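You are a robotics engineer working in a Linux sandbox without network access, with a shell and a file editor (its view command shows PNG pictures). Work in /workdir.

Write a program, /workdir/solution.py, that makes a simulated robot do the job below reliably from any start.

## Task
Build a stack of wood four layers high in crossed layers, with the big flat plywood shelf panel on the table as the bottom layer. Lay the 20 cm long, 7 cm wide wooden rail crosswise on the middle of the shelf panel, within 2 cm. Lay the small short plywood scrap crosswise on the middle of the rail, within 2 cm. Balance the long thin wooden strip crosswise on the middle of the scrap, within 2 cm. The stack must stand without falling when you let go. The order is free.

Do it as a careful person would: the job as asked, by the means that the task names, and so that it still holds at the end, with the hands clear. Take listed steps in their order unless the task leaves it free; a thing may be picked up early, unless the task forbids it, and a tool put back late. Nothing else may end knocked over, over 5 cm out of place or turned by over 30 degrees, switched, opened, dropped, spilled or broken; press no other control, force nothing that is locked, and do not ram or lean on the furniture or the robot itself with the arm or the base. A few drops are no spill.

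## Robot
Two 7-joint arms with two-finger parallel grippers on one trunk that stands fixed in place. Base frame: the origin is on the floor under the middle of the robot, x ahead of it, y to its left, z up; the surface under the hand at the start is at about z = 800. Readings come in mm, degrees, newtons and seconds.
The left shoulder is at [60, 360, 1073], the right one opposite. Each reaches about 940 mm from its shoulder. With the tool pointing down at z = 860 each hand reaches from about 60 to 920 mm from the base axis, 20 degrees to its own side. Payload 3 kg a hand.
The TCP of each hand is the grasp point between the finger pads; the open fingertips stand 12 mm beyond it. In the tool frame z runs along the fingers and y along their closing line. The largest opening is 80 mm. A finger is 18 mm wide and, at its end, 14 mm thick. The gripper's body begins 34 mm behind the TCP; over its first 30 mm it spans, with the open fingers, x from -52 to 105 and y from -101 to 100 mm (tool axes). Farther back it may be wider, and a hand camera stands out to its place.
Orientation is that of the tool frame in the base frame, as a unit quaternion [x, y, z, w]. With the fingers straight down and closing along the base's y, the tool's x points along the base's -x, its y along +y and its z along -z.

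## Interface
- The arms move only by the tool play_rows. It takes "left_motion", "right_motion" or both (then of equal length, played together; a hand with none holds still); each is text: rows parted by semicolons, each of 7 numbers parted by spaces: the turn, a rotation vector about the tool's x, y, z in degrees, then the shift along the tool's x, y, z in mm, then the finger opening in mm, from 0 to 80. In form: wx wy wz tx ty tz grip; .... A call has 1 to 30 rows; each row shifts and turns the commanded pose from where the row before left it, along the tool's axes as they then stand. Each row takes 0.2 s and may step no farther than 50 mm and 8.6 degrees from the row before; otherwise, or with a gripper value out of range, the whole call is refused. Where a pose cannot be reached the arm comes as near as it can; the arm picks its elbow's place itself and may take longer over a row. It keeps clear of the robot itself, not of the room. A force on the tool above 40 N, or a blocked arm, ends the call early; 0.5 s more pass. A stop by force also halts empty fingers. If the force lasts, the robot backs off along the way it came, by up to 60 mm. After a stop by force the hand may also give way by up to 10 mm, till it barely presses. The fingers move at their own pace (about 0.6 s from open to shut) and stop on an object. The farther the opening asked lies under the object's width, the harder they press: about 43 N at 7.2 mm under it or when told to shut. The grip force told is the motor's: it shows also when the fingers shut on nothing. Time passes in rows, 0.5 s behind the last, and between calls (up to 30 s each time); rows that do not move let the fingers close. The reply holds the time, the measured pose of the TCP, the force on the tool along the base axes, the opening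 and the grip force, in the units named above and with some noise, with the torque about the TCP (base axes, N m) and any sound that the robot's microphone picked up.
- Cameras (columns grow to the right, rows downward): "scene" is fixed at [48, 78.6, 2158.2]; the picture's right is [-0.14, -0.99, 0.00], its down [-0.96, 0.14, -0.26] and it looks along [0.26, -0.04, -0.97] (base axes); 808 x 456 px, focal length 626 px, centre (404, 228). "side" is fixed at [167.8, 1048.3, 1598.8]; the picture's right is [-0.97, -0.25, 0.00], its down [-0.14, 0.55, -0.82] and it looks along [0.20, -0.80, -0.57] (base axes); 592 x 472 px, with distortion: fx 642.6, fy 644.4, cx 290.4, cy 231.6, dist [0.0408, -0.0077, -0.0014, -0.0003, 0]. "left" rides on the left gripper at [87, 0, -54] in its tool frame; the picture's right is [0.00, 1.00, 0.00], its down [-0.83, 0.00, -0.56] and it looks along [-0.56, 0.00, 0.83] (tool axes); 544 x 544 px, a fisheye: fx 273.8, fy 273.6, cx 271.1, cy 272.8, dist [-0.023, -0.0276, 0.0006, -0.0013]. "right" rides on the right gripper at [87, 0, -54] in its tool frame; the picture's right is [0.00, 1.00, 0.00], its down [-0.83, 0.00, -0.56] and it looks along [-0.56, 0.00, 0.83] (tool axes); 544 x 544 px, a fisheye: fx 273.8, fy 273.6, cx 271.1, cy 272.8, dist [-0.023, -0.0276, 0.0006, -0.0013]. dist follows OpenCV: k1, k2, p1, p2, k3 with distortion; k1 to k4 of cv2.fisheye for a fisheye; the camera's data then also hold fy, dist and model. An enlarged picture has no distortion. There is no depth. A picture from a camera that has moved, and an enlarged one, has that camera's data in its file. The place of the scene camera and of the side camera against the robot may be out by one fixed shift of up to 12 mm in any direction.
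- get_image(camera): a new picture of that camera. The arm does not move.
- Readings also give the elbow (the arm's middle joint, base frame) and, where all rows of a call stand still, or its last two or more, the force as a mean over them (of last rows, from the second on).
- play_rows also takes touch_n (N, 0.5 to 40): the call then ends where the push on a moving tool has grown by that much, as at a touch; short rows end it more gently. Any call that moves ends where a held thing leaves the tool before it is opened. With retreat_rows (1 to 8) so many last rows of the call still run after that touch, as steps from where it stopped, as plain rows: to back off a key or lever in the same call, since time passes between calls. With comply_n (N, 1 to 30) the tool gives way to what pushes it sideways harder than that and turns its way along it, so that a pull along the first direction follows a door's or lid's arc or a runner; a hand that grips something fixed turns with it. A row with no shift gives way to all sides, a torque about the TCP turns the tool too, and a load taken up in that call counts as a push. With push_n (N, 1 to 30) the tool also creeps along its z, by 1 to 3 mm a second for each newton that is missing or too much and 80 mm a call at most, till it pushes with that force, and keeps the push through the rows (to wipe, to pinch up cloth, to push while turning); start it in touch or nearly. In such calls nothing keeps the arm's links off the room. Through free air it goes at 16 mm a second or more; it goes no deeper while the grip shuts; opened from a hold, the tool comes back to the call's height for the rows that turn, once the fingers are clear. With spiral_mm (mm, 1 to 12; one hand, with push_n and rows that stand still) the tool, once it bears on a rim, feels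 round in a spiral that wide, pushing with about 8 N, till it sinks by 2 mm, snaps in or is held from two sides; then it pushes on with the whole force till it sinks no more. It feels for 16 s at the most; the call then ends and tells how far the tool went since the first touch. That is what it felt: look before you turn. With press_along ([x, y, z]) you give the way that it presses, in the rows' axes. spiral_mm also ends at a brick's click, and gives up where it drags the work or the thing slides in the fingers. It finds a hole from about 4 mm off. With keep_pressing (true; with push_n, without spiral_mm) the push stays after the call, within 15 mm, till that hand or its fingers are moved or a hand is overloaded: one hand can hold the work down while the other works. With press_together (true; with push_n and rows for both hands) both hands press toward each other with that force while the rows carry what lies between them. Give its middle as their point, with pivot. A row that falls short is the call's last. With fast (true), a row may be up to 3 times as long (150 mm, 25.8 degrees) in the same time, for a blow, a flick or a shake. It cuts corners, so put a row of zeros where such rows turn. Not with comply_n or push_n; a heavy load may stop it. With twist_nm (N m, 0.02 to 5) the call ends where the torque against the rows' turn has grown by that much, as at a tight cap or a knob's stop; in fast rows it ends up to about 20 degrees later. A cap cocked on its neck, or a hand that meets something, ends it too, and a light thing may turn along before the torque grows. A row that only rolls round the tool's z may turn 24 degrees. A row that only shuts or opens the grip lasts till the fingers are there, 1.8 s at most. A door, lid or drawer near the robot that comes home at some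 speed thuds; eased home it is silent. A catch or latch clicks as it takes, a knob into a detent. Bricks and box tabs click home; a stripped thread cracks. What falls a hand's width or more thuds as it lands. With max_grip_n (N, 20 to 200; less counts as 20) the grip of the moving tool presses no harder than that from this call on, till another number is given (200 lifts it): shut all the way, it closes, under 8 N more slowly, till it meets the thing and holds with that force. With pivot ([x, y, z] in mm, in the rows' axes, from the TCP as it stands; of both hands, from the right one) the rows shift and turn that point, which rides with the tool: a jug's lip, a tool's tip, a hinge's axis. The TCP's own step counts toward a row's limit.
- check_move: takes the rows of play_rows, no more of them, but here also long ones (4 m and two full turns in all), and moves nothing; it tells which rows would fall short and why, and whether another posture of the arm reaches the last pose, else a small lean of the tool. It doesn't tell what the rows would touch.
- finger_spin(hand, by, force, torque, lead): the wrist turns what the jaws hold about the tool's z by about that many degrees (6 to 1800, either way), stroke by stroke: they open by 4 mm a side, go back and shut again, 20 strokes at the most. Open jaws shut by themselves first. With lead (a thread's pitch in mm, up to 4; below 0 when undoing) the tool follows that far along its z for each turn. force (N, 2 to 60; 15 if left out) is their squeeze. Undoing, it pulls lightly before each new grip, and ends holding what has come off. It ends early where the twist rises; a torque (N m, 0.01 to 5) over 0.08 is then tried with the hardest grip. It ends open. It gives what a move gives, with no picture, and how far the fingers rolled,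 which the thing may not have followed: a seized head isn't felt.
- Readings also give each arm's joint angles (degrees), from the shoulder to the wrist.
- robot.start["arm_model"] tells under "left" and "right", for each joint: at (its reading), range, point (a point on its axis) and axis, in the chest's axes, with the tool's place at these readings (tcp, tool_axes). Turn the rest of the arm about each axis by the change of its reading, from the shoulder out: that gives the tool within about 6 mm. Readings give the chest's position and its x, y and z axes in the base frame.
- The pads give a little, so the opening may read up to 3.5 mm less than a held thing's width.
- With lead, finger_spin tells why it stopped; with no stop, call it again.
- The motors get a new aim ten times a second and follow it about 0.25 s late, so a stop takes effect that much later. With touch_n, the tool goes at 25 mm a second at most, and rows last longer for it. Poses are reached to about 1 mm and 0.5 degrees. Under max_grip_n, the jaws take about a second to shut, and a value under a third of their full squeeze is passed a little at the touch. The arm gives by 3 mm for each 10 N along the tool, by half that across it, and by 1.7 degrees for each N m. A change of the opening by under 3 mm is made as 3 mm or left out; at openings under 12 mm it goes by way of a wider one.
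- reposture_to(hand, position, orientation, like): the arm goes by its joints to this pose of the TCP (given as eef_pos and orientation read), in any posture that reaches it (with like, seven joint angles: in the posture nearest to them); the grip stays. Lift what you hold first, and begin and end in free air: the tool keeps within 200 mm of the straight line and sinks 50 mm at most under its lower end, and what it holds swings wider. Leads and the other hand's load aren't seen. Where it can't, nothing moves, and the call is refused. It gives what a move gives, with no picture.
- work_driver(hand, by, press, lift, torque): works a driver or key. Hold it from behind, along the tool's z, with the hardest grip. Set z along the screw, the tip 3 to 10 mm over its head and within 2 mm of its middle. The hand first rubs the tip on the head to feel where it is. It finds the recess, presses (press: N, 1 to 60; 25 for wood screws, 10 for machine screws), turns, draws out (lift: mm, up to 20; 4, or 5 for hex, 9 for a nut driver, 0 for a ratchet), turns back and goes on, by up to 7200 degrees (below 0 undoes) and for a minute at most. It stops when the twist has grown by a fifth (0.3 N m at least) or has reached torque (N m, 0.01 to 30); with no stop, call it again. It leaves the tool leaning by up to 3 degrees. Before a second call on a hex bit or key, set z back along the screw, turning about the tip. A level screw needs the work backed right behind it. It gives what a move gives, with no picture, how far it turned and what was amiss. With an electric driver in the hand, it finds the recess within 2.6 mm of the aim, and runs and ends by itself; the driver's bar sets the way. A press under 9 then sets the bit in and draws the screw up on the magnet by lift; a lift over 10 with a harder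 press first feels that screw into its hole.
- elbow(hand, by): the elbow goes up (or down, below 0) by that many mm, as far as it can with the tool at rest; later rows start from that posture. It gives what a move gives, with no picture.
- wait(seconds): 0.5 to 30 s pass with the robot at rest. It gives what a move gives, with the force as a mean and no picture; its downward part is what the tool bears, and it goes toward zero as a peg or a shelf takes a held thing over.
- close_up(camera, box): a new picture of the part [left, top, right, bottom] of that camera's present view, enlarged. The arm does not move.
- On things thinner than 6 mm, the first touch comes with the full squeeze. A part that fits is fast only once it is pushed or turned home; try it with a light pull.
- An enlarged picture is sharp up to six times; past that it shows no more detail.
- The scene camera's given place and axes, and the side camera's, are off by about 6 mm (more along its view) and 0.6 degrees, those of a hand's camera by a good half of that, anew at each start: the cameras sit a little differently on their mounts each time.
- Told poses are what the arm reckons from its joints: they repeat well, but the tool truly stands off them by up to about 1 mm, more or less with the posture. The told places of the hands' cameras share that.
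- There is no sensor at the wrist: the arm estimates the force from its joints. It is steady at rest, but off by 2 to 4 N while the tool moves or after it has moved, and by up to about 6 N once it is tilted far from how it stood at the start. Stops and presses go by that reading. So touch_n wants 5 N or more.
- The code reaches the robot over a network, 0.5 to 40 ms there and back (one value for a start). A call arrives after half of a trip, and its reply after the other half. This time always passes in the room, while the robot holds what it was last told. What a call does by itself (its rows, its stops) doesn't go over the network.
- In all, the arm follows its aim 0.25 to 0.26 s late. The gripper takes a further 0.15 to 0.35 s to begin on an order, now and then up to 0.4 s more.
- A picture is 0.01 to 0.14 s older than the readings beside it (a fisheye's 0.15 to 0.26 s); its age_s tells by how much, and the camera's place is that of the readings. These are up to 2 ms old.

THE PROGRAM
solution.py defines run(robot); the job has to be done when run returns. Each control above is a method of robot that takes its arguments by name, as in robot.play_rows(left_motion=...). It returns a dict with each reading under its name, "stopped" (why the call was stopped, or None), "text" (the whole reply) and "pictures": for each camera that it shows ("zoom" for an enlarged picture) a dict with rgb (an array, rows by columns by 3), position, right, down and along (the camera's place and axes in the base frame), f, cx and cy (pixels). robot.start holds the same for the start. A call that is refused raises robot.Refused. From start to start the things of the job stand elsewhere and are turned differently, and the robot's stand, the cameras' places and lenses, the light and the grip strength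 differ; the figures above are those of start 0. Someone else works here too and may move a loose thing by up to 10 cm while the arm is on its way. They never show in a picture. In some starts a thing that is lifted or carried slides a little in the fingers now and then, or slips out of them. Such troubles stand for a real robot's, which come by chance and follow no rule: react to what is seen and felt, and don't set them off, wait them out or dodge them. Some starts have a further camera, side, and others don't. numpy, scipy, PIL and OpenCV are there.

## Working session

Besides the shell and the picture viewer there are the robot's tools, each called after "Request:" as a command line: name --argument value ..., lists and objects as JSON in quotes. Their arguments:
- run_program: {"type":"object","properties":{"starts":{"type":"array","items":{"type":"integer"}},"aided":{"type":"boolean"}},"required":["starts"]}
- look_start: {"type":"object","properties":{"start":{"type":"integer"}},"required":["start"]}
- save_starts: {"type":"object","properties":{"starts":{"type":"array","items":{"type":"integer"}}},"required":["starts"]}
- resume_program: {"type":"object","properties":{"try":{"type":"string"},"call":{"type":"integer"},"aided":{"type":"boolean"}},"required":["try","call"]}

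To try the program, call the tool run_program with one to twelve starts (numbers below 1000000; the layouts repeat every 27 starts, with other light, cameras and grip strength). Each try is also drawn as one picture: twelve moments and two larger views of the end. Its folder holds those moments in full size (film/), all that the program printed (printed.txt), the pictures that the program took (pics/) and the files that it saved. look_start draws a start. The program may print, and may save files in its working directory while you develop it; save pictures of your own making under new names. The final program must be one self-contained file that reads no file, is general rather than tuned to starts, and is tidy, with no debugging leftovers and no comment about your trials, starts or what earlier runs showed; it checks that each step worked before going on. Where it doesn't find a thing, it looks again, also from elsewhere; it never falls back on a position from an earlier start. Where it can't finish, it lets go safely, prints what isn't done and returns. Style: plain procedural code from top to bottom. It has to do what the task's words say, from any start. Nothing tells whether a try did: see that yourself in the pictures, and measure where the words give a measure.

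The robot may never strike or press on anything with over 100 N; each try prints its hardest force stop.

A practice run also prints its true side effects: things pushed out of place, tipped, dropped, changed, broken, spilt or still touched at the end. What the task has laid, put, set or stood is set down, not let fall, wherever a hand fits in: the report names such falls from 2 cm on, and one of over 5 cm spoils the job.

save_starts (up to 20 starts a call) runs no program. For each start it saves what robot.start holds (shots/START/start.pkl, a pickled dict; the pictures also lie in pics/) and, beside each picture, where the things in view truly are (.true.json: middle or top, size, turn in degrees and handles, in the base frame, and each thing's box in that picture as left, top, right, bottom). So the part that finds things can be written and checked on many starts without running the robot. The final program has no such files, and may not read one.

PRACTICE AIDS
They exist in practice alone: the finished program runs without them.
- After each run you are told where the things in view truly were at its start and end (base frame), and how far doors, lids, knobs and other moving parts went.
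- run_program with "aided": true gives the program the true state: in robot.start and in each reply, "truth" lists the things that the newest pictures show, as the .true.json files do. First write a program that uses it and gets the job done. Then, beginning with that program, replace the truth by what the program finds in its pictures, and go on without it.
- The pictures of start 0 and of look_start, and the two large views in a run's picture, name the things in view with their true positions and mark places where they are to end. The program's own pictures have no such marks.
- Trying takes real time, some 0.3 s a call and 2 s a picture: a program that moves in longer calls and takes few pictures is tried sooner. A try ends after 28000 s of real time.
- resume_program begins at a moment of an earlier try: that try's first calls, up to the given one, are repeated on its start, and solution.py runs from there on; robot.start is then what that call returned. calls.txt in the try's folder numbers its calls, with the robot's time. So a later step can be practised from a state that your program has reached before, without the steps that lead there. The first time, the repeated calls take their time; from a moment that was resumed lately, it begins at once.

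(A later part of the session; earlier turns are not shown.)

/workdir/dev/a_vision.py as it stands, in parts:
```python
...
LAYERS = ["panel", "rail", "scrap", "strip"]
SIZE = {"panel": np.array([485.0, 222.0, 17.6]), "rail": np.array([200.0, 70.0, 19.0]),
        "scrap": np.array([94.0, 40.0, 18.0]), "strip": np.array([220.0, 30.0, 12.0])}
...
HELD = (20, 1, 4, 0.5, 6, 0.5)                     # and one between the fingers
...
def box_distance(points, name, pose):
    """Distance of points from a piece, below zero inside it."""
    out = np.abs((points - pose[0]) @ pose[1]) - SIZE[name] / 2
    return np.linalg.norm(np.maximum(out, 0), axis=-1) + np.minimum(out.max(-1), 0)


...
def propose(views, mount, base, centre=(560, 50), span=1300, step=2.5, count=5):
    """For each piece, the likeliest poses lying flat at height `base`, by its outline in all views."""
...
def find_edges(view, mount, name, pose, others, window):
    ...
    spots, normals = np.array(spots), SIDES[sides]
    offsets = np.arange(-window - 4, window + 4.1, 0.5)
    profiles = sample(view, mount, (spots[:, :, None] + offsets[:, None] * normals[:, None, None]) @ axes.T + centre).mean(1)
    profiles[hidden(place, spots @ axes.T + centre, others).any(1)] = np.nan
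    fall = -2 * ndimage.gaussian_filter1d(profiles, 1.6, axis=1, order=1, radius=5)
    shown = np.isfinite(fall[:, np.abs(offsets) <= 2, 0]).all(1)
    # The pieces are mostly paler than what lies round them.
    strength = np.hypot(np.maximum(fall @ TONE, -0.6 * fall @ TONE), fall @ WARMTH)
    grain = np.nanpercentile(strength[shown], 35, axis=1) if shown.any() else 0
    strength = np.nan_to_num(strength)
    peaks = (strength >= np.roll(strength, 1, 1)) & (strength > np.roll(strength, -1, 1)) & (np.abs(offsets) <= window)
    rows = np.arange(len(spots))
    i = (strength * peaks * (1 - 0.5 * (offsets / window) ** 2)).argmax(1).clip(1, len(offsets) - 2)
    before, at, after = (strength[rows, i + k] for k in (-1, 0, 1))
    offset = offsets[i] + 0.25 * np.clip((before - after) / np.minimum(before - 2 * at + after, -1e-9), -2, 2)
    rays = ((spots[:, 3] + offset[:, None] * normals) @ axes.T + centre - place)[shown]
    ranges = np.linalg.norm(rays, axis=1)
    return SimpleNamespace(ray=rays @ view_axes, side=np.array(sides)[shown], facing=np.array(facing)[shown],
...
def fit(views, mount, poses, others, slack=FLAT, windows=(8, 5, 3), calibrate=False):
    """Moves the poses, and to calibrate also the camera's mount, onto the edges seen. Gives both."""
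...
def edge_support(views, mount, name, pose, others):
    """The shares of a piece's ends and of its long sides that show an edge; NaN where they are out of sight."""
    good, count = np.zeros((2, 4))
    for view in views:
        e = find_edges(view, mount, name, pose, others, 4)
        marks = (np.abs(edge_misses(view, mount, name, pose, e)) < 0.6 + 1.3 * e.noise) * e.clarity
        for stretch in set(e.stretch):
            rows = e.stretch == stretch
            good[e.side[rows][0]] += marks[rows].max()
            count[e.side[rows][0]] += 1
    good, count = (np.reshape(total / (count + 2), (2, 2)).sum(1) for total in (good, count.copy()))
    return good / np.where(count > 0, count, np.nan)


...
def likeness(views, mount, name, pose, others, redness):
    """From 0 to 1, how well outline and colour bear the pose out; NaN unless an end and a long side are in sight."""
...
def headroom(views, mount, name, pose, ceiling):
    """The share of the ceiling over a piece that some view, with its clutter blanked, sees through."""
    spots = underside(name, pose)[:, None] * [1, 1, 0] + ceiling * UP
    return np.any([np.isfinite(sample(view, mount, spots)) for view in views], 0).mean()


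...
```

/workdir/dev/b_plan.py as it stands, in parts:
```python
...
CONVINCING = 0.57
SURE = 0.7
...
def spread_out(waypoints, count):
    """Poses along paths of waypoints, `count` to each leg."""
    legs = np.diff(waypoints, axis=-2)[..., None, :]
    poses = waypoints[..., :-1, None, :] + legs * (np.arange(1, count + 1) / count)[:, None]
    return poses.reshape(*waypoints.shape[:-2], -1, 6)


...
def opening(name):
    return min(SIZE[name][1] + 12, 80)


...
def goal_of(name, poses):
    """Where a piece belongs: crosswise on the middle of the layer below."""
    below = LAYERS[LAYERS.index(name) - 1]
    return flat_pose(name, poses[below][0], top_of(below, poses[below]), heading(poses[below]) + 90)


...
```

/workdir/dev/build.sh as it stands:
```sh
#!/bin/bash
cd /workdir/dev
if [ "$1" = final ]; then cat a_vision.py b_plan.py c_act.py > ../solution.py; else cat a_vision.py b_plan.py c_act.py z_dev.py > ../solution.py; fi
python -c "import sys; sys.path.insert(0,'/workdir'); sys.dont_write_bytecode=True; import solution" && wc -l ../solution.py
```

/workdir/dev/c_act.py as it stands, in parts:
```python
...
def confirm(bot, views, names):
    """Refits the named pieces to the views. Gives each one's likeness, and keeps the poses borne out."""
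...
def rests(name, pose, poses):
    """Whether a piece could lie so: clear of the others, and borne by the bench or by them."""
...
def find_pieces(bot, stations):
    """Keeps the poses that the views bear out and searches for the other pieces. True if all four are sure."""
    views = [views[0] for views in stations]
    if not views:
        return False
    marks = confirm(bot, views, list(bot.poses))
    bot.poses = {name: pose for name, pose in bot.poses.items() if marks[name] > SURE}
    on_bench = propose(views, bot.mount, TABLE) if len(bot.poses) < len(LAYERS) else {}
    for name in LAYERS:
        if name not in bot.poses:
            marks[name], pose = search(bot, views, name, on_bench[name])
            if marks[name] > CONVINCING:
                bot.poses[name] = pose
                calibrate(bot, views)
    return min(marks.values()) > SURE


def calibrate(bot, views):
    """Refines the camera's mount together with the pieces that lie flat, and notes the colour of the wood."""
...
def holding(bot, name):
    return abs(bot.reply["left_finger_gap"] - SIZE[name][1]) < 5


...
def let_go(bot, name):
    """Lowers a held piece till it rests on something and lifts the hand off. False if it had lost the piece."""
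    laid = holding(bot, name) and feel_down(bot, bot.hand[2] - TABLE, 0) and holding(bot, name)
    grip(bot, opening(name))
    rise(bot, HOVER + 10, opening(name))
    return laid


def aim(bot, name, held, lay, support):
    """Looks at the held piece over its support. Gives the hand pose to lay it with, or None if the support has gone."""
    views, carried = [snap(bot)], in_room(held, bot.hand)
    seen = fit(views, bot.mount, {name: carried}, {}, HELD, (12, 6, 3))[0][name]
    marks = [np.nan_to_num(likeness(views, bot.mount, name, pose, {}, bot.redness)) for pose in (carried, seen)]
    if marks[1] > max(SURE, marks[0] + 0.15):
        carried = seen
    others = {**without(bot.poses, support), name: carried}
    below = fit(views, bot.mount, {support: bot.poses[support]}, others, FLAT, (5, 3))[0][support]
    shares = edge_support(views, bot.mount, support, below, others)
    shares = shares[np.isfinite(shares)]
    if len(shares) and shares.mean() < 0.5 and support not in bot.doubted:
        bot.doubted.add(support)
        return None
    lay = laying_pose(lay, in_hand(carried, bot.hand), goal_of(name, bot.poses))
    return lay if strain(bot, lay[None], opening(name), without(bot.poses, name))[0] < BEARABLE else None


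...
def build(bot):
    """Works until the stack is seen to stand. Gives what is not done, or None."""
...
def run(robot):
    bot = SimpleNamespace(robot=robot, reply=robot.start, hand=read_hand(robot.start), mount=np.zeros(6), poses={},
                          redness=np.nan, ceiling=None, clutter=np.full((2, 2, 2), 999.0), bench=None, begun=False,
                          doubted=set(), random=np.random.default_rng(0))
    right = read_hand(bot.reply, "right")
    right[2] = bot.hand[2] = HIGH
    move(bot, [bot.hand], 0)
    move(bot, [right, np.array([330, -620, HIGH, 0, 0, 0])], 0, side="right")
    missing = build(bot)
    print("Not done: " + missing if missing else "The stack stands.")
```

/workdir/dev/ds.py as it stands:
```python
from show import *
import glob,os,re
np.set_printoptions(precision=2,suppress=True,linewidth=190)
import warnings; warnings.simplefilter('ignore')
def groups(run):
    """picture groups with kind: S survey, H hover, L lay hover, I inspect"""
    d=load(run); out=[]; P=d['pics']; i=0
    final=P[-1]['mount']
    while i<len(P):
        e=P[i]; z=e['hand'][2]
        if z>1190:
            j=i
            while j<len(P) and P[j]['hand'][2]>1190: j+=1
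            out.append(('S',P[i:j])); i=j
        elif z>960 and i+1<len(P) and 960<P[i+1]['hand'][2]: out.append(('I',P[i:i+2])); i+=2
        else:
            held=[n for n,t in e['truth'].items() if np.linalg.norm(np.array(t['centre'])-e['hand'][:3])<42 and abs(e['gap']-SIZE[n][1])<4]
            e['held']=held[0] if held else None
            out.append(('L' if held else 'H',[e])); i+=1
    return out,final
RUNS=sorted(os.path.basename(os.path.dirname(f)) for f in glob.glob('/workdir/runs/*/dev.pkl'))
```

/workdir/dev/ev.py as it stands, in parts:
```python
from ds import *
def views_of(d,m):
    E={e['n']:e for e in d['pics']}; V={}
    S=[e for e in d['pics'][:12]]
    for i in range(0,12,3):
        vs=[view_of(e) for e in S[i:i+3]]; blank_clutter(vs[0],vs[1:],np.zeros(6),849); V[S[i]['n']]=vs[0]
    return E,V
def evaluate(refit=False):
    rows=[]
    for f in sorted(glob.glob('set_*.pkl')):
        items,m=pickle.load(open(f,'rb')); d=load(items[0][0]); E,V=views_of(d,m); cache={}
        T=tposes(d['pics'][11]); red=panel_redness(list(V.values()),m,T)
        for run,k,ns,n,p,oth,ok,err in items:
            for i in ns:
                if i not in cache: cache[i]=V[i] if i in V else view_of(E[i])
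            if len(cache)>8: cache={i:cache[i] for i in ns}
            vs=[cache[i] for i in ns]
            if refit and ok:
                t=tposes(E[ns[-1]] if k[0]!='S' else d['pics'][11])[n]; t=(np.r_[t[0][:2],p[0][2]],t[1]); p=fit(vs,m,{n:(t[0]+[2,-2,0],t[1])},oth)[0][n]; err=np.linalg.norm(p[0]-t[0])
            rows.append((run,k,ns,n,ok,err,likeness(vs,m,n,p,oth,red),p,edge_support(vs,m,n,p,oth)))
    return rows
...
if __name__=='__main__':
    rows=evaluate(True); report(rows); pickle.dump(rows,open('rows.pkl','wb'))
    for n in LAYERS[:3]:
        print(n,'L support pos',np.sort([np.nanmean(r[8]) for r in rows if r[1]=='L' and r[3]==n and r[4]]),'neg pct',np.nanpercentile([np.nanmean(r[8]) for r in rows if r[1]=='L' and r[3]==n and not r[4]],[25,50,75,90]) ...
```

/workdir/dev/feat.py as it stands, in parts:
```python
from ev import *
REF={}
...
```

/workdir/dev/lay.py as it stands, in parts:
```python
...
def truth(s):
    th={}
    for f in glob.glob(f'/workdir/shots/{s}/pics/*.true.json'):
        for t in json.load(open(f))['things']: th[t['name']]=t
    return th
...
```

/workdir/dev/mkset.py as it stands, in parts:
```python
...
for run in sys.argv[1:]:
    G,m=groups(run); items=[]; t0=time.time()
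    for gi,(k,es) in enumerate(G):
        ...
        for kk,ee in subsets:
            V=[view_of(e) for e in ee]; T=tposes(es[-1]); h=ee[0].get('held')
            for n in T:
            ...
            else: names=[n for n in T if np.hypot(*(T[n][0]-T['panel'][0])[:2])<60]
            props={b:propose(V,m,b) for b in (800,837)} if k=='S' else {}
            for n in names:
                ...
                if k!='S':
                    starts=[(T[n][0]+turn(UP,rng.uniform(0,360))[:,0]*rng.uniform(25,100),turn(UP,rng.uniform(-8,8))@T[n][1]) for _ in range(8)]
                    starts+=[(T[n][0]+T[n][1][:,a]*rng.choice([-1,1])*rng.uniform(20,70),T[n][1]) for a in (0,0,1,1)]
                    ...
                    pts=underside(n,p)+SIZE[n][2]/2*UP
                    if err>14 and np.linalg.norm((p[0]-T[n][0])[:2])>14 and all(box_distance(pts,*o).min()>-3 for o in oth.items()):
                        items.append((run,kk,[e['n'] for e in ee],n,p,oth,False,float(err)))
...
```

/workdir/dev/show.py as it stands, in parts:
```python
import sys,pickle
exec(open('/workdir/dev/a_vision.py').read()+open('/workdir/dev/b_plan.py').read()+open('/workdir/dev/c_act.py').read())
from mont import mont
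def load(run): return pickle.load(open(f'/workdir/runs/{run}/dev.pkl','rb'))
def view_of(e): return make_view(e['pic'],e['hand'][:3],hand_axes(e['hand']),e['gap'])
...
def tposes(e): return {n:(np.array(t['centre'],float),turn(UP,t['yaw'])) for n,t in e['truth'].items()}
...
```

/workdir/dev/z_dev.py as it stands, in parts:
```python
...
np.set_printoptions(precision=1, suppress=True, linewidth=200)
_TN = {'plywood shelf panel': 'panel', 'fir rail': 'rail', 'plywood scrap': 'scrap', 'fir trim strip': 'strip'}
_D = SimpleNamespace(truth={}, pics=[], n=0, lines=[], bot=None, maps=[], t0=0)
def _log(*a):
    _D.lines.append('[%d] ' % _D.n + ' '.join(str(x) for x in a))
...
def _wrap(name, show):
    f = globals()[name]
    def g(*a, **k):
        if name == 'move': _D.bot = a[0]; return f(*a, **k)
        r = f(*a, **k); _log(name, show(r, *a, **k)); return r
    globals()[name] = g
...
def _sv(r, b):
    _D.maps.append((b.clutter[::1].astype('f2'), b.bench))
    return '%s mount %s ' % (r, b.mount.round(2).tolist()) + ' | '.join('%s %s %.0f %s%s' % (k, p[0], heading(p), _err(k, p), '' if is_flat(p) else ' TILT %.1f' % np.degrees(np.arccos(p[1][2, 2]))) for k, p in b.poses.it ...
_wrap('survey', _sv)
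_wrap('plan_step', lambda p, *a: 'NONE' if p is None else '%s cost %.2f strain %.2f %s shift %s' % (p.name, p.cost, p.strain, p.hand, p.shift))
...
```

View /workdir/dev/m1.png

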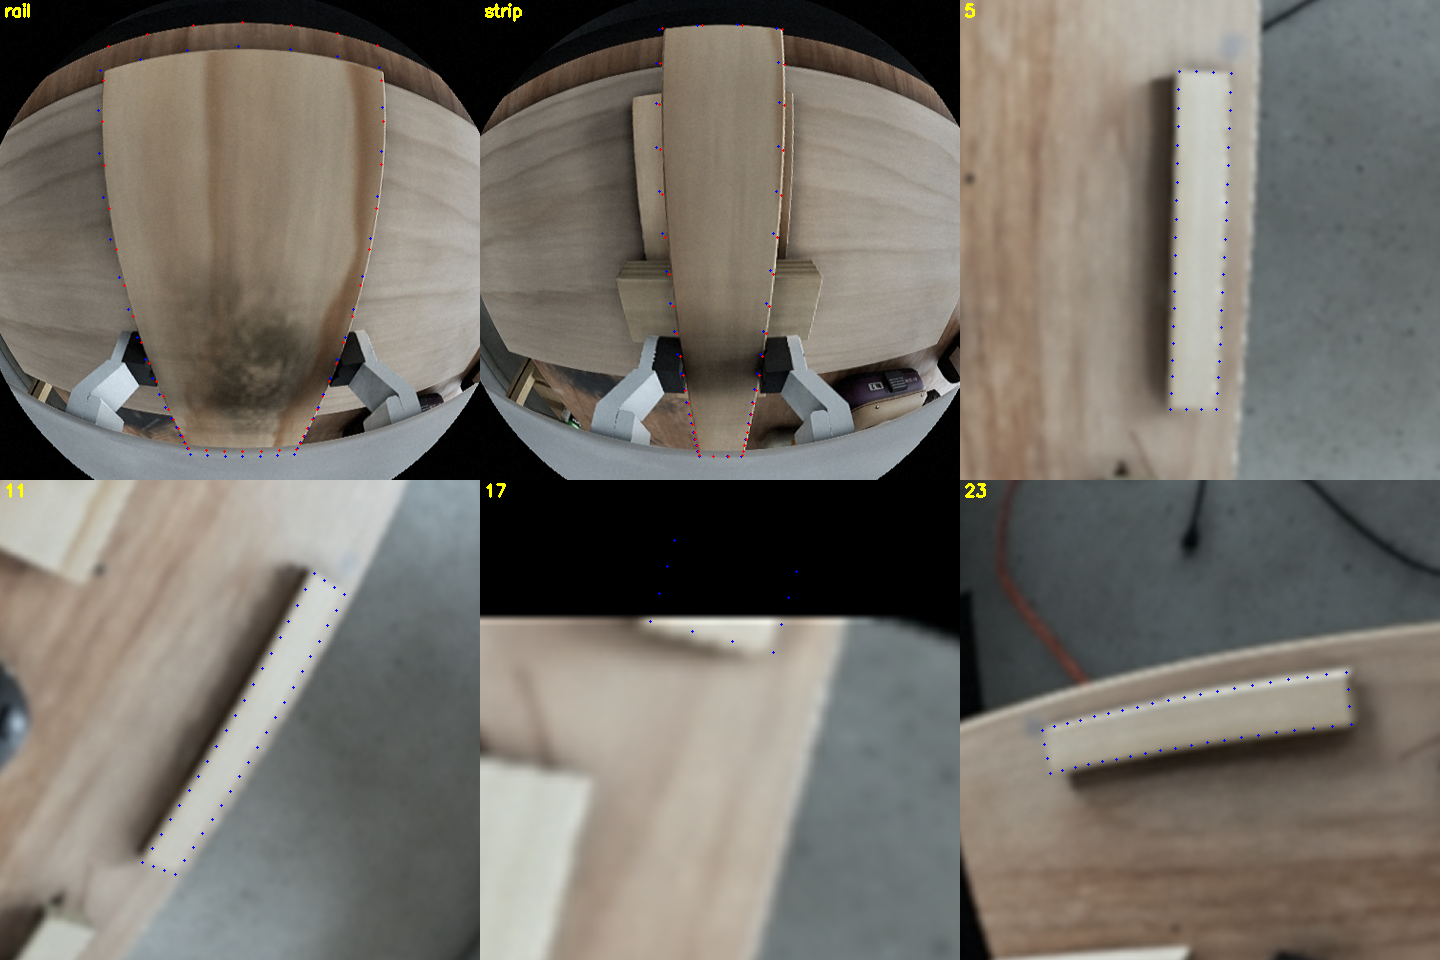

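```bash
cd /workdir/dev && rm -f raw.pkl && python - <<'EOF'
s=open('a_vision.py').read()
def rep(a,b):
    global s
    assert s.count(a)==1,(s.count(a),a)
    s=s.replace(a,b)
rep('''    grain = np.nanpercentile(strength[shown], 35, axis=1) if shown.any() else 0
''','''    grain = np.minimum(np.nanpercentile(strength[shown], 35, axis=1), GRAIN) if shown.any() else 0
''')
rep('''GLARE = ''','''GRAIN = 0.025  # the steepest change of tone that is put down to the wood's grain
GLARE = ''')
rep('''    good, count = np.zeros((2, 4))
''','''    good, weight, count = np.zeros((3, 4))
''')
rep('''            good[e.side[rows][0]] += marks[rows].max()
            count[e.side[rows][0]] += 1
    good, count = (np.reshape(total / (count + 2), (2, 2)).sum(1) for total in (good, count.copy()))
    return good / np.where(count > 0, count, np.nan)
''','''            side, sharpness = e.side[rows][0], e.noise[rows][0] ** -2
            good[side] += sharpness * marks[rows].max()
            weight[side] += sharpness
            count[side] += 1
    shares, trust = (good / (weight + 1e-9)).reshape(2, 2), (count / (count + 2)).reshape(2, 2)
    return (shares * trust).sum(1) / np.where(trust.any(1), trust.sum(1), np.nan)
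''')
open('a_vision.py','w').write(s)
s=open('mkset.py').read()
rep("from ds import *","from ev import *")
rep("G,m=groups(run); items=[]","G,m=groups(run); E,SV=views_of(load(run),m); items=[]")
rep("V=[view_of(e) for e in ee]; T=tposes(es[-1])","V=[SV.get(e['n']) or view_of(e) for e in ee]; T=tposes(es[-1] if k!='S' else es[11])")
rep("props={b:propose(V,m,b) for b in (800,837)} if k=='S' else {}","props={b:propose(V,m,b) for b in (800,818)} if k=='S' else {}")
rep("for _ in range(8)]","for _ in range(3)]")
rep("and all(box_distance(pts,*o).min()>-3 for o in oth.items()):","and all(box_distance(pts,*o).min()>-3 for o in oth.items()) and (k!='S' or rests(n,p,oth) and headroom(V,m,n,p,849)>0.7):")
open('mkset.py','w').write(s)
s=open('ev.py').read()
rep("def evaluate(refit=False):","def evaluate(refit=False,part=slice(None)):")
rep("glob.glob('set_*.pkl')):","glob.glob('set_*.pkl'))[part]:")
rep("    rows=evaluate(True); report","    import multiprocessing as mp\n    rows=sum(mp.Pool(2).starmap(evaluate,[(True,slice(0,None,2)),(True,slice(1,None,2))]),[]); report")
rep("    for n in LAYERS[:3]:\n        print(n,'L support","    for n in LAYERS[:0]:\n        print(n,'L support")
open('ev.py','w').write(s)
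EOF
export OMP_NUM_THREADS=1 OPENBLAS_NUM_THREADS=1; R=$(ls ../runs | grep -E '^(008|009|010)'); (python mkset.py $(echo "$R" | sed -n '1~2p') > o1.txt 2>&1 &); timeout 560 python mkset.py $(echo "$R" | sed -n '2~2p') > o2.txt 2>&1; sleep 15; cat o1.txt o2.txt | paste -s -d';'
```

```text
009_start13 168 23;009_start21 173 23;009_start26 158 23;009_start5 167 24;010_start34 183 25;010_start48 166 23;010_start58 167 23;010_start63 168 23
```

```bash
cd /workdir/dev && export OMP_NUM_THREADS=1 OPENBLAS_NUM_THREADS=1; cat o1.txt; pgrep -f mkset; ls -la set_* | awk '{print $8,$9}' | paste -s -d' '
```

```text
3345
20:02 set_008_start0.pkl 20:02 set_009_start13.pkl 20:03 set_009_start2.pkl 20:03 set_009_start21.pkl 20:03 set_009_start25.pkl 20:03 set_009_start26.pkl 20:04 set_009_start3.pkl 20:04 set_009_start5.pkl 20:04 set_009_start6.pkl 20:04 set_010_start34.pkl 20:05 set_010_start44.pkl 20:05 set_010_start48.pkl 20:05 set_010_start52.pkl 20:05 set_010_start58.pkl 20:06 set_010_start62.pkl 20:06 set_010_start63.pkl
```

```bash
cd /workdir/dev && export OMP_NUM_THREADS=1 OPENBLAS_NUM_THREADS=1; while pgrep -f mkset.py >/dev/null; do sleep 3; done; python ev.py | grep -v '^L '; python - <<'EOF'
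import pickle,numpy as np
for r in pickle.load(open('/workdir/dev/rows.pkl','rb')):
    if r[1] in('S4','I','H') and (r[6]>0.66 and not r[4] or r[4] and not r[6]>0.74): print(r[0][9:],r[1],r[2],r[3],r[4],r[7][0].round(),'%.2f'%r[6],r[8].round(2),'err %.0f'%r[5])
EOF
```

```text
S2 panel  pos(17) [0.9  0.94 0.96 0.96 0.96] nan 0 err 1.4 2.9  neg(51) [0.64 0.62 0.61 0.61 0.54]
S2 rail   pos(17) [0.77 0.86 0.89 0.9  0.91] nan 0 err 1.3 2.3  neg(59) [0.71 0.63 0.6  0.57 0.5 ]
S2 scrap  pos(17) [0.66 0.67 0.71 0.72 0.77] nan 1 err 1.6 2.8  neg(74) [0.64 0.62 0.58 0.58 0.55]
S2 strip  pos(17) [0.6  0.74 0.78 0.87 0.89] nan 0 err 1.2 3.5  neg(60) [0.65 0.64 0.58 0.55 0.53]
S4 panel  pos(17) [0.91 0.93 0.94 0.94 0.96] nan 0 err 1.3 2.8  neg(49) [0.64 0.57 0.56 0.55 0.54]
S4 rail   pos(17) [0.84 0.88 0.91 0.91 0.92] nan 0 err 1.1 2.4  neg(56) [0.67 0.61 0.58 0.53 0.51]
S4 scrap  pos(17) [0.68 0.79 0.82 0.86 0.88] nan 0 err 1.2 2.2  neg(51) [0.4  0.39 0.36 0.31 0.3 ]
S4 strip  pos(17) [0.82 0.88 0.89 0.9  0.91] nan 0 err 1.0 2.0  neg(51) [0.53 0.53 0.53 0.52 0.51]
H  rail   pos(32) [0.75 0.93 1.   1.   1.  ] nan 0 err 1.3 3.6  neg(191) [0.89 0.83 0.83 0.76 0.73]
H  scrap  pos(41) [0.8  0.91 0.91 0.98 0.99] nan 0 err 1.5 3.0  neg(269) [0.63 0.63 0.6  0.58 0.56]
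H  strip  pos(23) [0.93 1.   1.   1.   1.  ] nan 0 err 1.1 2.2  neg(161) [0.98 0.98 0.91 0.67 0.65]
I  panel  pos(52) [0.83 0.83 0.88 0.93 0.95] nan 0 err 1.7 3.5  neg(364) [0.82 0.65 0.64 0.63 0.63]
I  rail   pos(51) [0.72 0.76 0.77 0.83 0.83] nan 0 err 1.2 2.7  neg(354) [0.68 0.63 0.61 0.6  0.6 ]
I  scrap  pos(34) [0.58 0.62 0.89 0.91 0.94] nan 0 err 1.6 4.1  neg(236) [0.52 0.52 0.51 0.51 0.46]
I  strip  pos(17) [0.62 0.96 0.96 0.98 0.98] nan 0 err 1.7 4.6  neg(119) [0.63 0.61 0.58 0.56 0.56]
2 H [65] rail False [385. 265. 810.] 0.73 [0.77 0.72] err 30
2 H [65] rail False [385. 265. 810.] 0.73 [0.77 0.72] err 30
2 I [121, 123] scrap True [ 413. -121.  846.] 0.62 [0.96 0.51] err 3
25 S4 [4, 10, 16, 22] scrap True [716. 362. 809.] 0.68 [0.88 0.62] err 2
25 H [40] rail False [462. 331. 810.] 0.83 [1.   0.78] err 43
3 H [29] rail False [363. 193. 810.] 0.73 [0.99 0.74] err 34
44 H [29] rail False [302. 173. 810.] 0.76 [1.   0.68] err 36
52 I [120, 122] scrap True [ 363. -173.  846.] 0.58 [0.97 0.45] err 4
64 S4 [4, 10, 16, 24] rail False [363. 159. 810.] 0.67 [0.78 0.69] err 18
64 H [31] rail False [364. 161. 810.] 0.89 [0.88 0.93] err 16
13 I [91, 93] strip True [ 363. -118.  861.] 0.62 [0.5 1. ] err 5
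5 H [78] strip False [337. 357. 806.] 0.98 [1.   0.97] err 17
5 H [78] strip False [322. 357. 806.] 0.91 [1.   0.88] err 32
5 H [78] strip False [345. 391. 806.] 0.67 [1.   0.56] err 36
5 H [80] strip False [336. 358. 806.] 0.98 [1.   0.97] err 18
5 I [92, 94] rail True [ 318. -111.  827.] 0.72 [0.71 0.96] err 1
34 I [32, 34] panel False [ 367. -116.  809.] 0.82 [0.77 1.  ] err 16
34 H [61] rail False [448. 386. 810.] 0.83 [0.83 0.84] err 27
48 I [112, 114] rail False [ 349. -170.  827.] 0.68 [0.62 0.86] err 15
```

```bash
cd /workdir/dev && python - <<'EOF'
s=open('c_act.py').read()
def rep(a,b):
    global s
    assert s.count(a)==1,(s.count(a),a)
    s=s.replace(a,b)
rep('''    seen = fit(views, bot.mount, {name: carried}, {}, HELD, (12, 6, 3))[0][name]
    marks = [np.nan_to_num(likeness(views, bot.mount, name, pose, {}, bot.redness)) for pose in (carried, seen)]
    if marks[1] > max(SURE, marks[0] + 0.15):
        carried = seen
''','''    near, far = (fit(views, bot.mount, {name: carried}, {}, HELD, windows)[0][name] for windows in ((3, 3), (14, 7, 3)))
    marks = [np.nan_to_num(likeness(views, bot.mount, name, pose, {}, bot.redness)) for pose in (near, far)]
    if marks[0] < CONVINCING and marks[1] > SURE:
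        carried = far
''')
rep('''    return abs(bot.reply["left_finger_gap"] - SIZE[name][1]) < 5
''','''    return abs(bot.reply["left_finger_gap"] - SIZE[name][1]) < 5 and bot.reply["left_gripper_force"] > 10
''')
rep('''    marks = confirm(bot, views, list(bot.poses))
    bot.poses = {name: pose for name, pose in bot.poses.items() if marks[name] > SURE}
''','''    if bot.poses and not bot.begun:
        calibrate(bot, views)
    marks = confirm(bot, views, list(bot.poses))
    bot.poses = {name: pose for name, pose in bot.poses.items() if marks[name] > SURE}
''')
rep('''    missing = build(bot)
''','''    try:
        missing = build(bot)
    except robot.Refused as refusal:
        missing = f"the stack is unfinished, as a call was refused ({refusal})"
        for name in LAYERS[1:]:
            if holding(bot, name):
                let_go(bot, name)
''')
open('c_act.py','w').write(s)
from lay import truth
sc={1:('rail',258),7:('rail',120),11:('scrap',255),14:('scrap',50),15:('strip',52),16:('strip',100),19:('strip',25),20:('scrap',400),22:('rail',235),23:('strip',250),24:('scrap',30),12:('scrap',75),10:('strip',40),9:('rail',275),18:('scrap',270)}
T={tuple(int(x) for x in truth(k)['plywood scrap']['centre'][:2]):v for k,v in sc.items()}
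open('y_drop.py','w').write('''

# ================================================================ dev: deliberate drops
_SC = %r
_mv = move
def move(bot, waypoints, gap, *a, **k):
    if not hasattr(_D, 'sc') and 'scrap' in _D.truth:
        c = np.array(_D.truth['scrap']['centre'][:2]); key = min(_SC, key=lambda q: np.linalg.norm(c - q))
        _D.sc = _SC[key] if np.linalg.norm(c - key) < 4 else None
    sc = getattr(_D, 'sc', None)
    if sc and gap == 0 and holding(bot, sc[0]):
        hs = spread_out(np.array([bot.hand, *waypoints]), 200)
        d = np.linalg.norm((hs[:, :3] - goal_of(sc[0], bot.poses)[0])[:, :2], axis=1)
        if d.min() < sc[1] and np.ptp(d) > 3:
            _mv(bot, [hs[np.argmax(d < sc[1])]], 0, *a, **k); _D.sc = None
            _mv(bot, [bot.hand] * 3, opening(sc[0])); _mv(bot, [bot.hand] * 3, 0); _log('DROPPED', sc, bot.hand)
            return False
    return _mv(bot, waypoints, gap, *a, **k)
''' % T)
s=open('z_dev.py').read()
rep("""' TILT %.1f' % np.degrees(np.arccos(p[1][2, 2])))""","""' TILT %.1f' % np.degrees(np.arccos(p[1][2, 2]))) + (' TRUETILT %s' % _D.truth[k]['tilt'] if _D.truth.get(k, {}).get('tilt', 0) > 1 else '')""")
rep("""for k, p in b.poses.items())
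_wrap('survey'""","""for k, p in b.poses.items()) + ''.join(' MISSING %s %s' % (k, [t[x] for x in ('centre', 'yaw', 'tilt')]) for k, t in _D.truth.items() if k not in b.poses)
_wrap('survey'""")
open('z_dev.py','w').write(s)
EOF
sed -i 's|else cat a_vision.py b_plan.py c_act.py z_dev.py|else cat a_vision.py b_plan.py c_act.py z_dev.py $2|' build.sh; ./build.sh dev y_drop.py; grep -o 'gripper_force[^,]*' ../runs/010_start34/calls.txt | head -3; sed -n 60,62p ../runs/010_start34/calls.txt | cut -c1-200
```

```text
1158 ../solution.py
60 117.5 s play_rows
61 117.5 s get_image
62 119.0 s play_rows
```

Request:
run_program --starts '[55,61,65,68,69]' --aided true

```text
start 55: the program ran to its end; ended at 327 s after 179 calls; force stops 0; side effects: none; picture: runs/011_start55/film.png
truly, at the start (base frame, mm): fir rail middle [376.0, 134.0, 809.0], turned -180.0 degrees; plywood shelf panel middle [410.0, -170.0, 809.0], turned 90.0 degrees; plywood scrap middle [698.0, 368.0, 809.0], turned -180.0 degrees; fir trim strip middle [431.0, 366.0, 806.0], turned 180.0 degrees; brad nailer middle [606.0, 59.0, 966.0], turned 78.0 degrees; beige brad nailer trigger middle [600.0, 31.0, 960.0], slid to -0.0 (shut 0.0, open 7.0); beige brad nailer safety tip middle [632.0, 182.0, 1058.0], slid to -0.0 (shut 0.0, open 7.0); pack two left latch middle [556.0, 17.0, 824.0], turned to -0.0 degrees (shut 0.0, open 8.0); screw carton lid middle [706.0, 217.0, 1035.0], turned to 147.1 degrees (shut 0.0, open 175.0); beige brad nailer depth dial middle [647.0, 149.0, 1068.0], turned to 90.0 degrees (shut 0.0, open 180.0); tape measure middle [565.0, 165.0, 833.0], turned 160.0 degrees; battery pack middle [595.0, 9.0, 821.0], turned 78.0 degrees; pack two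 right latch middle [634.0, 1.0, 824.0], turned to -0.0 degrees (shut 0.0, open 8.0); beige impact driver square bit middle [727.0, 42.0, 1008.0], turned to 0.0 degrees (shut 0.0, open 360.0); screw carton second flap middle [799.0, 243.0, 1023.0], turned to 36.0 degrees (shut 0.0, open 170.0); glue bottle middle [695.0, -56.0, 817.0], turned -12.0 degrees
truly, at the end (base frame, mm): fir rail middle [409.0, -169.0, 827.0], turned 180.0 degrees; plywood shelf panel middle [410.0, -170.0, 809.0], turned 90.0 degrees; plywood scrap middle [409.0, -168.0, 845.0], turned 90.0 degrees; fir trim strip middle [409.0, -167.0, 860.0], turned 180.0 degrees; beige brad nailer trigger middle [600.0, 31.0, 960.0], slid to -0.0 (shut 0.0, open 7.0); brad nailer middle [606.0, 59.0, 966.0], turned 78.0 degrees; pack two left latch middle [556.0, 17.0, 824.0], turned to -0.0 degrees (shut 0.0, open 8.0); battery pack middle [595.0, 9.0, 821.0], turned 78.0 degrees; pack two right latch middle [634.0, 1.0, 824.0], turned to -0.0 degrees (shut 0.0, open 8.0); beige brad nailer depth dial middle [647.0, 149.0, 1068.0], turned to 90.0 degrees (shut 0.0, open 180.0); beige impact driver square bit middle [727.0, 42.0, 1008.0], turned to 0.0 degrees (shut 0.0, open 360.0); beige brad nailer safety tip middle [632.0, 182.0, 1058.0], slid to -0.0 (shut 0.0, open 7.0); glue bottle middle [695.0, -56.0, 817.0], turned -12.0 degrees; tape measure middle [565.0, 165.0, 833.0], turned 160.0 degrees; beige impact driver direction switch middle [783.0, -61.0, 971.0], slid to 4.0 (shut -4.0, open 4.0); glue bottle cap middle [709.0, 10.0, 817.0], turned -12.0 degrees
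truly, parts that move: beige brad nailer trigger slides from 0 (shut) to 7 (open) mm: -0 at the start, -0 to -0 on the way, -0 at the end; beige brad nailer safety tip slides from 0 (shut) to 7 (open) mm: -0 at the start, -0 to -0 on the way, -0 at the end; pack two left latch turns from 0 (shut) to 8 (open) degrees: -0 at the start, -0 to -0 on the way, -0 at the end; screw carton lid turns from 0 (shut) to 175 (open) degrees: 147.1 at the start, 147.1 to 147.1 on the way, 147.1 at the end; beige brad nailer depth dial turns from 0 (shut) to 180 (open) degrees: 90 at the start, 90 to 90 on the way, 90 at the end; pack two right latch turns from 0 (shut) to 8 (open) degrees: -0 at the start, -0 to -0 on the way, -0 at the end; beige impact driver square bit turns from 0 (shut) to 360 (open) degrees: 0 at the start, 0 to 0 on the way, 0 at the end; screw carton second flap turns from 0 (shut) to 170 (open) degrees: 36 at the start, 36 to 36 on the way, 36 at the end
The stack stands.
calls 179 surveys 3 real 408

start 61: the program ran to its end; ended at 268 s after 144 calls; force stops 0; side effects: none; picture: runs/011_start61/film.png
truly, at the start (base frame, mm): fir rail middle [406.0, 396.0, 809.0], turned -180.0 degrees; plywood shelf panel middle [367.0, -100.0, 809.0], turned 94.0 degrees; plywood scrap middle [614.0, 377.0, 809.0], turned 180.0 degrees; fir trim strip middle [535.0, 298.0, 806.0], turned 180.0 degrees; brad nailer middle [606.0, 109.0, 966.0], turned 78.0 degrees; beige brad nailer trigger middle [600.0, 81.0, 960.0], slid to -0.0 (shut 0.0, open 7.0); pack two left latch middle [556.0, 67.0, 824.0], turned to -0.0 degrees (shut 0.0, open 8.0); battery pack middle [595.0, 59.0, 821.0], turned 78.0 degrees; beige brad nailer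 depth dial middle [647.0, 199.0, 1068.0], turned to 90.0 degrees (shut 0.0, open 180.0); beige brad nailer safety tip middle [632.0, 232.0, 1058.0], slid to -0.0 (shut 0.0, open 7.0); tape measure middle [565.0, 215.0, 833.0], turned 160.0 degrees; beige impact driver square bit middle [727.0, 92.0, 1008.0], turned to 0.0 degrees (shut 0.0, open 360.0); glue bottle middle [695.0, -6.0, 817.0], turned -12.0 degrees; glue bottle cap middle [709.0, 60.0, 817.0], turned -12.0 degrees; screw carton lid middle [706.0, 267.0, 1035.0], turned to 147.1 degrees (shut 0.0, open 175.0); beige impact driver direction switch middle [783.0, -11.0, 971.0], slid to 4.0 (shut -4.0, open 4.0)
truly, at the end (base frame, mm): fir rail middle [368.0, -99.0, 827.0], turned -176.0 degrees; plywood shelf panel middle [367.0, -100.0, 809.0], turned 94.0 degrees; plywood scrap middle [369.0, -99.0, 845.0], turned 95.0 degrees; fir trim strip middle [368.0, -99.0, 860.0], turned -176.0 degrees; beige brad nailer trigger middle [600.0, 81.0, 960.0], slid to -0.0 (shut 0.0, open 7.0); brad nailer middle [606.0, 109.0, 966.0], turned 78.0 degrees; pack two left latch middle [556.0, 67.0, 824.0], turned to -0.0 degrees (shut 0.0, open 8.0); battery pack middle [595.0, 59.0, 821.0], turned 78.0 degrees; beige brad nailer depth dial middle [647.0, 199.0, 1068.0], turned to 90.0 degrees (shut 0.0, open 180.0); beige brad nailer safety tip middle [632.0, 232.0, 1058.0], slid to -0.0 (shut 0.0, open 7.0); tape measure middle [565.0, 215.0, 833.0], turned 160.0 degrees; beige impact driver square bit middle [727.0, 92.0, 1008.0], turned to 0.0 degrees (shut 0.0, open 360.0); glue bottle middle [695.0, -6.0, 817.0], turned -12.0 degrees; glue bottle cap middle [709.0, 60.0, 817.0], turned -12.0 degrees;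 beige impact driver direction switch middle [783.0, -11.0, 971.0], slid to 4.0 (shut -4.0, open 4.0); beige impact driver trigger middle [785.0, -7.0, 949.0], slid to -0.0 (shut 0.0, open 7.0)
truly, parts that move: beige brad nailer trigger slides from 0 (shut) to 7 (open) mm: -0 at the start, -0 to -0 on the way, -0 at the end; pack two left latch turns from 0 (shut) to 8 (open) degrees: -0 at the start, -0 to -0 on the way, -0 at the end; beige brad nailer depth dial turns from 0 (shut) to 180 (open) degrees: 90 at the start, 90 to 90 on the way, 90 at the end; beige brad nailer safety tip slides from 0 (shut) to 7 (open) mm: -0 at the start, -0 to -0 on the way, -0 at the end; beige impact driver square bit turns from 0 (shut) to 360 (open) degrees: 0 at the start, 0 to 0 on the way, 0 at the end; screw carton lid turns from 0 (shut) to 175 (open) degrees: 147.1 at the start, 147.1 to 147.1 on the way, 147.1 at the end; beige impact driver direction switch slides from -4 (shut) to 4 (open) mm: 4 at the start, 4 to 4 on the way, 4 at the end; screw carton first flap turns from 0 (shut) to 170 (open) degrees: 55 at the start, 55 to 55 on the way, 55 at the end
The stack stands.
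calls 144 surveys 2 real 327

start 65: the program ran to its end; ended at 678 s after 378 calls; force stops 1, the hardest at 40 N; side effects: none; picture: runs/011_start65/film.png
truly, at the start (base frame, mm): fir rail middle [343.0, 185.0, 809.0], turned -180.0 degrees; plywood shelf panel middle [313.0, -192.0, 809.0], turned 85.0 degrees; plywood scrap middle [391.0, 368.0, 809.0], turned -180.0 degrees; fir trim strip middle [478.0, 267.0, 806.0], turned 180.0 degrees; brad nailer middle [556.0, 59.0, 966.0], turned 78.0 degrees; beige brad nailer trigger middle [550.0, 31.0, 960.0], slid to -0.0 (shut 0.0, open 7.0); pack two left latch middle [506.0, 17.0, 824.0], turned to -0.0 degrees (shut 0.0, open 8.0); beige brad nailer depth dial middle [597.0, 149.0, 1068.0], turned to 90.0 degrees (shut 0.0, open 180.0); beige brad nailer safety tip middle [582.0, 182.0, 1058.0], slid to -0.0 (shut 0.0, open 7.0); battery pack middle [545.0, 9.0, 821.0], turned 78.0 degrees; beige impact driver square bit middle [677.0, 42.0, 1008.0], turned to 0.0 degrees (shut 0.0, open 360.0); pack two right latch middle [584.0, 1.0, 824.0], turned to -0.0 degrees (shut 0.0, open 8.0); tape measure middle [515.0, 165.0, 833.0], turned 160.0 degrees; screw carton lid middle [656.0, 217.0, 1035.0], turned to 147.1 degrees (shut 0.0, open 175.0); glue bottle middle [645.0, -56.0, 817.0], turned -12.0 degrees; glue bottle cap middle [659.0, 10.0, 817.0], turned -12.0 degrees
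truly, at the end (base frame, mm): fir rail middle [312.0, -191.0, 827.0], turned -5.0 degrees; plywood shelf panel middle [313.0, -192.0, 809.0], turned 85.0 degrees; plywood scrap middle [312.0, -191.0, 845.0], turned 85.0 degrees; fir trim strip middle [311.0, -191.0, 860.0], turned 175.0 degrees; beige brad nailer trigger middle [550.0, 31.0, 960.0], slid to -0.0 (shut 0.0, open 7.0); brad nailer middle [556.0, 59.0, 966.0], turned 78.0 degrees; pack two left latch middle [506.0, 17.0, 824.0], turned to -0.0 degrees (shut 0.0, open 8.0); battery pack middle [545.0, 9.0, 821.0], turned 78.0 degrees; pack two right latch middle [584.0, 1.0, 824.0], turned to -0.0 degrees (shut 0.0, open 8.0); beige brad nailer depth dial middle [597.0, 149.0, 1068.0], turned to 90.0 degrees (shut 0.0, open 180.0); glue bottle middle [645.0, -56.0, 817.0], turned -12.0 degrees; beige impact driver square bit middle [677.0, 42.0, 1008.0], turned to 0.0 degrees (shut 0.0, open 360.0); tape measure middle [515.0, 165.0, 833.0], turned 160.0 degrees; beige brad nailer safety tip middle [582.0, 182.0, 1058.0], slid to -0.0 (shut 0.0, open 7.0); glue bottle cap middle [659.0, 10.0, 817.0], turned -12.0 degrees; beige impact driver direction switch middle [733.0, -61.0, 971.0], slid to 4.0 (shut -4.0, open 4.0)
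truly, parts that move: beige brad nailer trigger slides from 0 (shut) to 7 (open) mm: -0 at the start, -0 to -0 on the way, -0 at the end; pack two left latch turns from 0 (shut) to 8 (open) degrees: -0 at the start, -0 to -0 on the way, -0 at the end; beige brad nailer depth dial turns from 0 (shut) to 180 (open) degrees: 90 at the start, 90 to 90 on the way, 90 at the end; beige brad nailer safety tip slides from 0 (shut) to 7 (open) mm: -0 at the start, -0 to -0 on the way, -0 at the end; beige impact driver square bit turns from 0 (shut) to 360 (open) degrees: 0 at the start, 0 to 0 on the way, 0 at the end; pack two right latch turns from 0 (shut) to 8 (open) degrees: -0 at the start, -0 to -0 on the way, -0 at the end; screw carton lid turns from 0 (shut) to 175 (open) degrees: 147.1 at the start, 147.1 to 147.1 on the way, 147.1 at the end; screw carton second flap turns from 0 (shut) to 170 (open) degrees: 36 at the start, 36 to 36 on the way, 36 at the end
The stack stands.
calls 378 surveys 6 real 775

start 68: the program ran to its end; ended at 239 s after 132 calls; force stops 0; side effects: none; picture: runs/011_start68/film.png
truly, at the start (base frame, mm): fir rail middle [357.0, 149.0, 809.0], turned -180.0 degrees; plywood shelf panel middle [410.0, -170.0, 809.0], turned 90.0 degrees; plywood scrap middle [638.0, 349.0, 809.0], turned -180.0 degrees; fir trim strip middle [417.0, 234.0, 806.0], turned -180.0 degrees; beige brad nailer trigger middle [600.0, 32.0, 960.0], slid to -0.0 (shut 0.0, open 7.0); brad nailer middle [606.0, 60.0, 966.0], turned 78.0 degrees; pack two left latch middle [556.0, 17.0, 824.0], turned to -0.0 degrees (shut 0.0, open 8.0); battery pack middle [595.0, 9.0, 821.0], turned 78.0 degrees; beige brad nailer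 safety tip middle [632.0, 182.0, 1058.0], slid to -0.0 (shut 0.0, open 7.0); pack two right latch middle [634.0, 1.0, 824.0], turned to -0.0 degrees (shut 0.0, open 8.0); beige impact driver square bit middle [727.0, 42.0, 1008.0], turned to 0.0 degrees (shut 0.0, open 360.0); beige brad nailer depth dial middle [647.0, 149.0, 1068.0], turned to 90.0 degrees (shut 0.0, open 180.0); glue bottle middle [695.0, -55.0, 817.0], turned -12.0 degrees; beige impact driver direction switch middle [783.0, -61.0, 971.0], slid to 4.0 (shut -4.0, open 4.0); tape measure middle [565.0, 165.0, 833.0], turned 160.0 degrees; beige impact driver trigger middle [786.0, -56.0, 949.0], slid to -0.0 (shut 0.0, open 7.0)
truly, at the end (base frame, mm): fir rail middle [410.0, -169.0, 827.0], turned 180.0 degrees; plywood shelf panel middle [410.0, -170.0, 809.0], turned 90.0 degrees; plywood scrap middle [408.0, -169.0, 845.0], turned 91.0 degrees; fir trim strip middle [408.0, -168.0, 860.0], turned -179.0 degrees; beige brad nailer trigger middle [600.0, 32.0, 960.0], slid to -0.0 (shut 0.0, open 7.0); brad nailer middle [606.0, 60.0, 966.0], turned 78.0 degrees; pack two left latch middle [556.0, 17.0, 824.0], turned to -0.0 degrees (shut 0.0, open 8.0); battery pack middle [595.0, 9.0, 821.0], turned 78.0 degrees; pack two right latch middle [634.0, 1.0, 824.0], turned to -0.0 degrees (shut 0.0, open 8.0); beige brad nailer depth dial middle [647.0, 149.0, 1068.0], turned to 90.0 degrees (shut 0.0, open 180.0); beige impact driver square bit middle [727.0, 42.0, 1008.0], turned to 0.0 degrees (shut 0.0, open 360.0); beige brad nailer safety tip middle [632.0, 182.0, 1058.0], slid to -0.0 (shut 0.0, open 7.0); glue bottle middle [695.0, -55.0, 817.0], turned -12.0 degrees; tape measure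 middle [565.0, 165.0, 833.0], turned 160.0 degrees; beige impact driver direction switch middle [783.0, -61.0, 971.0], slid to 4.0 (shut -4.0, open 4.0); glue bottle cap middle [709.0, 11.0, 817.0], turned -12.0 degrees
truly, parts that move: beige brad nailer trigger slides from 0 (shut) to 7 (open) mm: -0 at the start, -0 to -0 on the way, -0 at the end; pack two left latch turns from 0 (shut) to 8 (open) degrees: -0 at the start, -0 to -0 on the way, -0 at the end; beige brad nailer safety tip slides from 0 (shut) to 7 (open) mm: -0 at the start, -0 to -0 on the way, -0 at the end; pack two right latch turns from 0 (shut) to 8 (open) degrees: -0 at the start, -0 to -0 on the way, -0 at the end; beige impact driver square bit turns from 0 (shut) to 360 (open) degrees: 0 at the start, 0 to 0 on the way, 0 at the end; beige brad nailer depth dial turns from 0 (shut) to 180 (open) degrees: 90 at the start, 90 to 90 on the way, 90 at the end; beige impact driver direction switch slides from -4 (shut) to 4 (open) mm: 4 at the start, 4 to 4 on the way, 4 at the end; beige impact driver trigger slides from 0 (shut) to 7 (open) mm: -0 at the start, -0 to -0 on the way, -0 at the end
The stack stands.
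calls 132 surveys 2 real 287

start 69: the program ran to its end; ended at 218 s after 90 calls; force stops 0; side effects: none; picture: runs/011_start69/film.png
truly, at the start (base frame, mm): fir rail middle [618.0, 167.0, 809.0], turned 180.0 degrees; plywood shelf panel middle [660.0, -170.0, 809.0], turned 90.0 degrees; plywood scrap middle [865.0, 356.0, 809.0], turned 180.0 degrees; fir trim strip middle [658.0, 304.0, 806.0], turned 180.0 degrees; beige brad nailer trigger middle [850.0, 31.0, 960.0], slid to -0.0 (shut 0.0, open 7.0); pack two left latch middle [806.0, 17.0, 824.0], turned to -0.0 degrees (shut 0.0, open 8.0); brad nailer middle [856.0, 59.0, 966.0], turned 78.0 degrees; battery pack middle [845.0, 9.0, 821.0], turned 78.0 degrees; beige brad nailer safety tip middle [882.0, 182.0, 1058.0], slid to -0.0 (shut 0.0, open 7.0); tape measure middle [815.0, 165.0, 833.0], turned 160.0 degrees
truly, at the end (base frame, mm): fir rail middle [641.0, 189.0, 809.0], turned 180.0 degrees; plywood shelf panel middle [660.0, -170.0, 809.0], turned 90.0 degrees; plywood scrap middle [865.0, 356.0, 809.0], turned 180.0 degrees; fir trim strip middle [658.0, 304.0, 806.0], turned 180.0 degrees; brad nailer middle [856.0, 59.0, 966.0], turned 78.0 degrees; beige brad nailer trigger middle [850.0, 31.0, 960.0], slid to -0.0 (shut 0.0, open 7.0); beige brad nailer depth dial middle [897.0, 149.0, 1068.0], turned to 90.0 degrees (shut 0.0, open 180.0); beige brad nailer safety tip middle [882.0, 182.0, 1058.0], slid to -0.0 (shut 0.0, open 7.0)
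truly, parts that move: beige brad nailer trigger slides from 0 (shut) to 7 (open) mm: -0 at the start, -0 to -0 on the way, -0 at the end; pack two left latch turns from 0 (shut) to 8 (open) degrees: -0 at the start, -0 to -0 on the way, -0 at the end; beige brad nailer safety tip slides from 0 (shut) to 7 (open) mm: -0 at the start, -0 to -0 on the way, -0 at the end; beige brad nailer depth dial turns from 0 (shut) to 180 (open) degrees: 90 at the start, 90 to 90 on the way, 90 at the end; screw carton lid turns from 0 (shut) to 175 (open) degrees: 147.1 at the start, 147.1 to 147.1 on the way, 147.1 at the end; screw carton first flap turns from 0 (shut) to 170 (open) degrees: 55 at the start, 55 to 55 on the way, 55 at the end; screw carton second flap turns from 0 (shut) to 170 (open) degrees: 36 at the start, 36 to 36 on the way, 36 at the end; beige impact driver square bit turns from 0 (shut) to 360 (open) degrees: 0 at the start, 0 to 0 on the way, 0 at the end
Not done: could not find the scrap
calls 90 surveys 2 real 319
```

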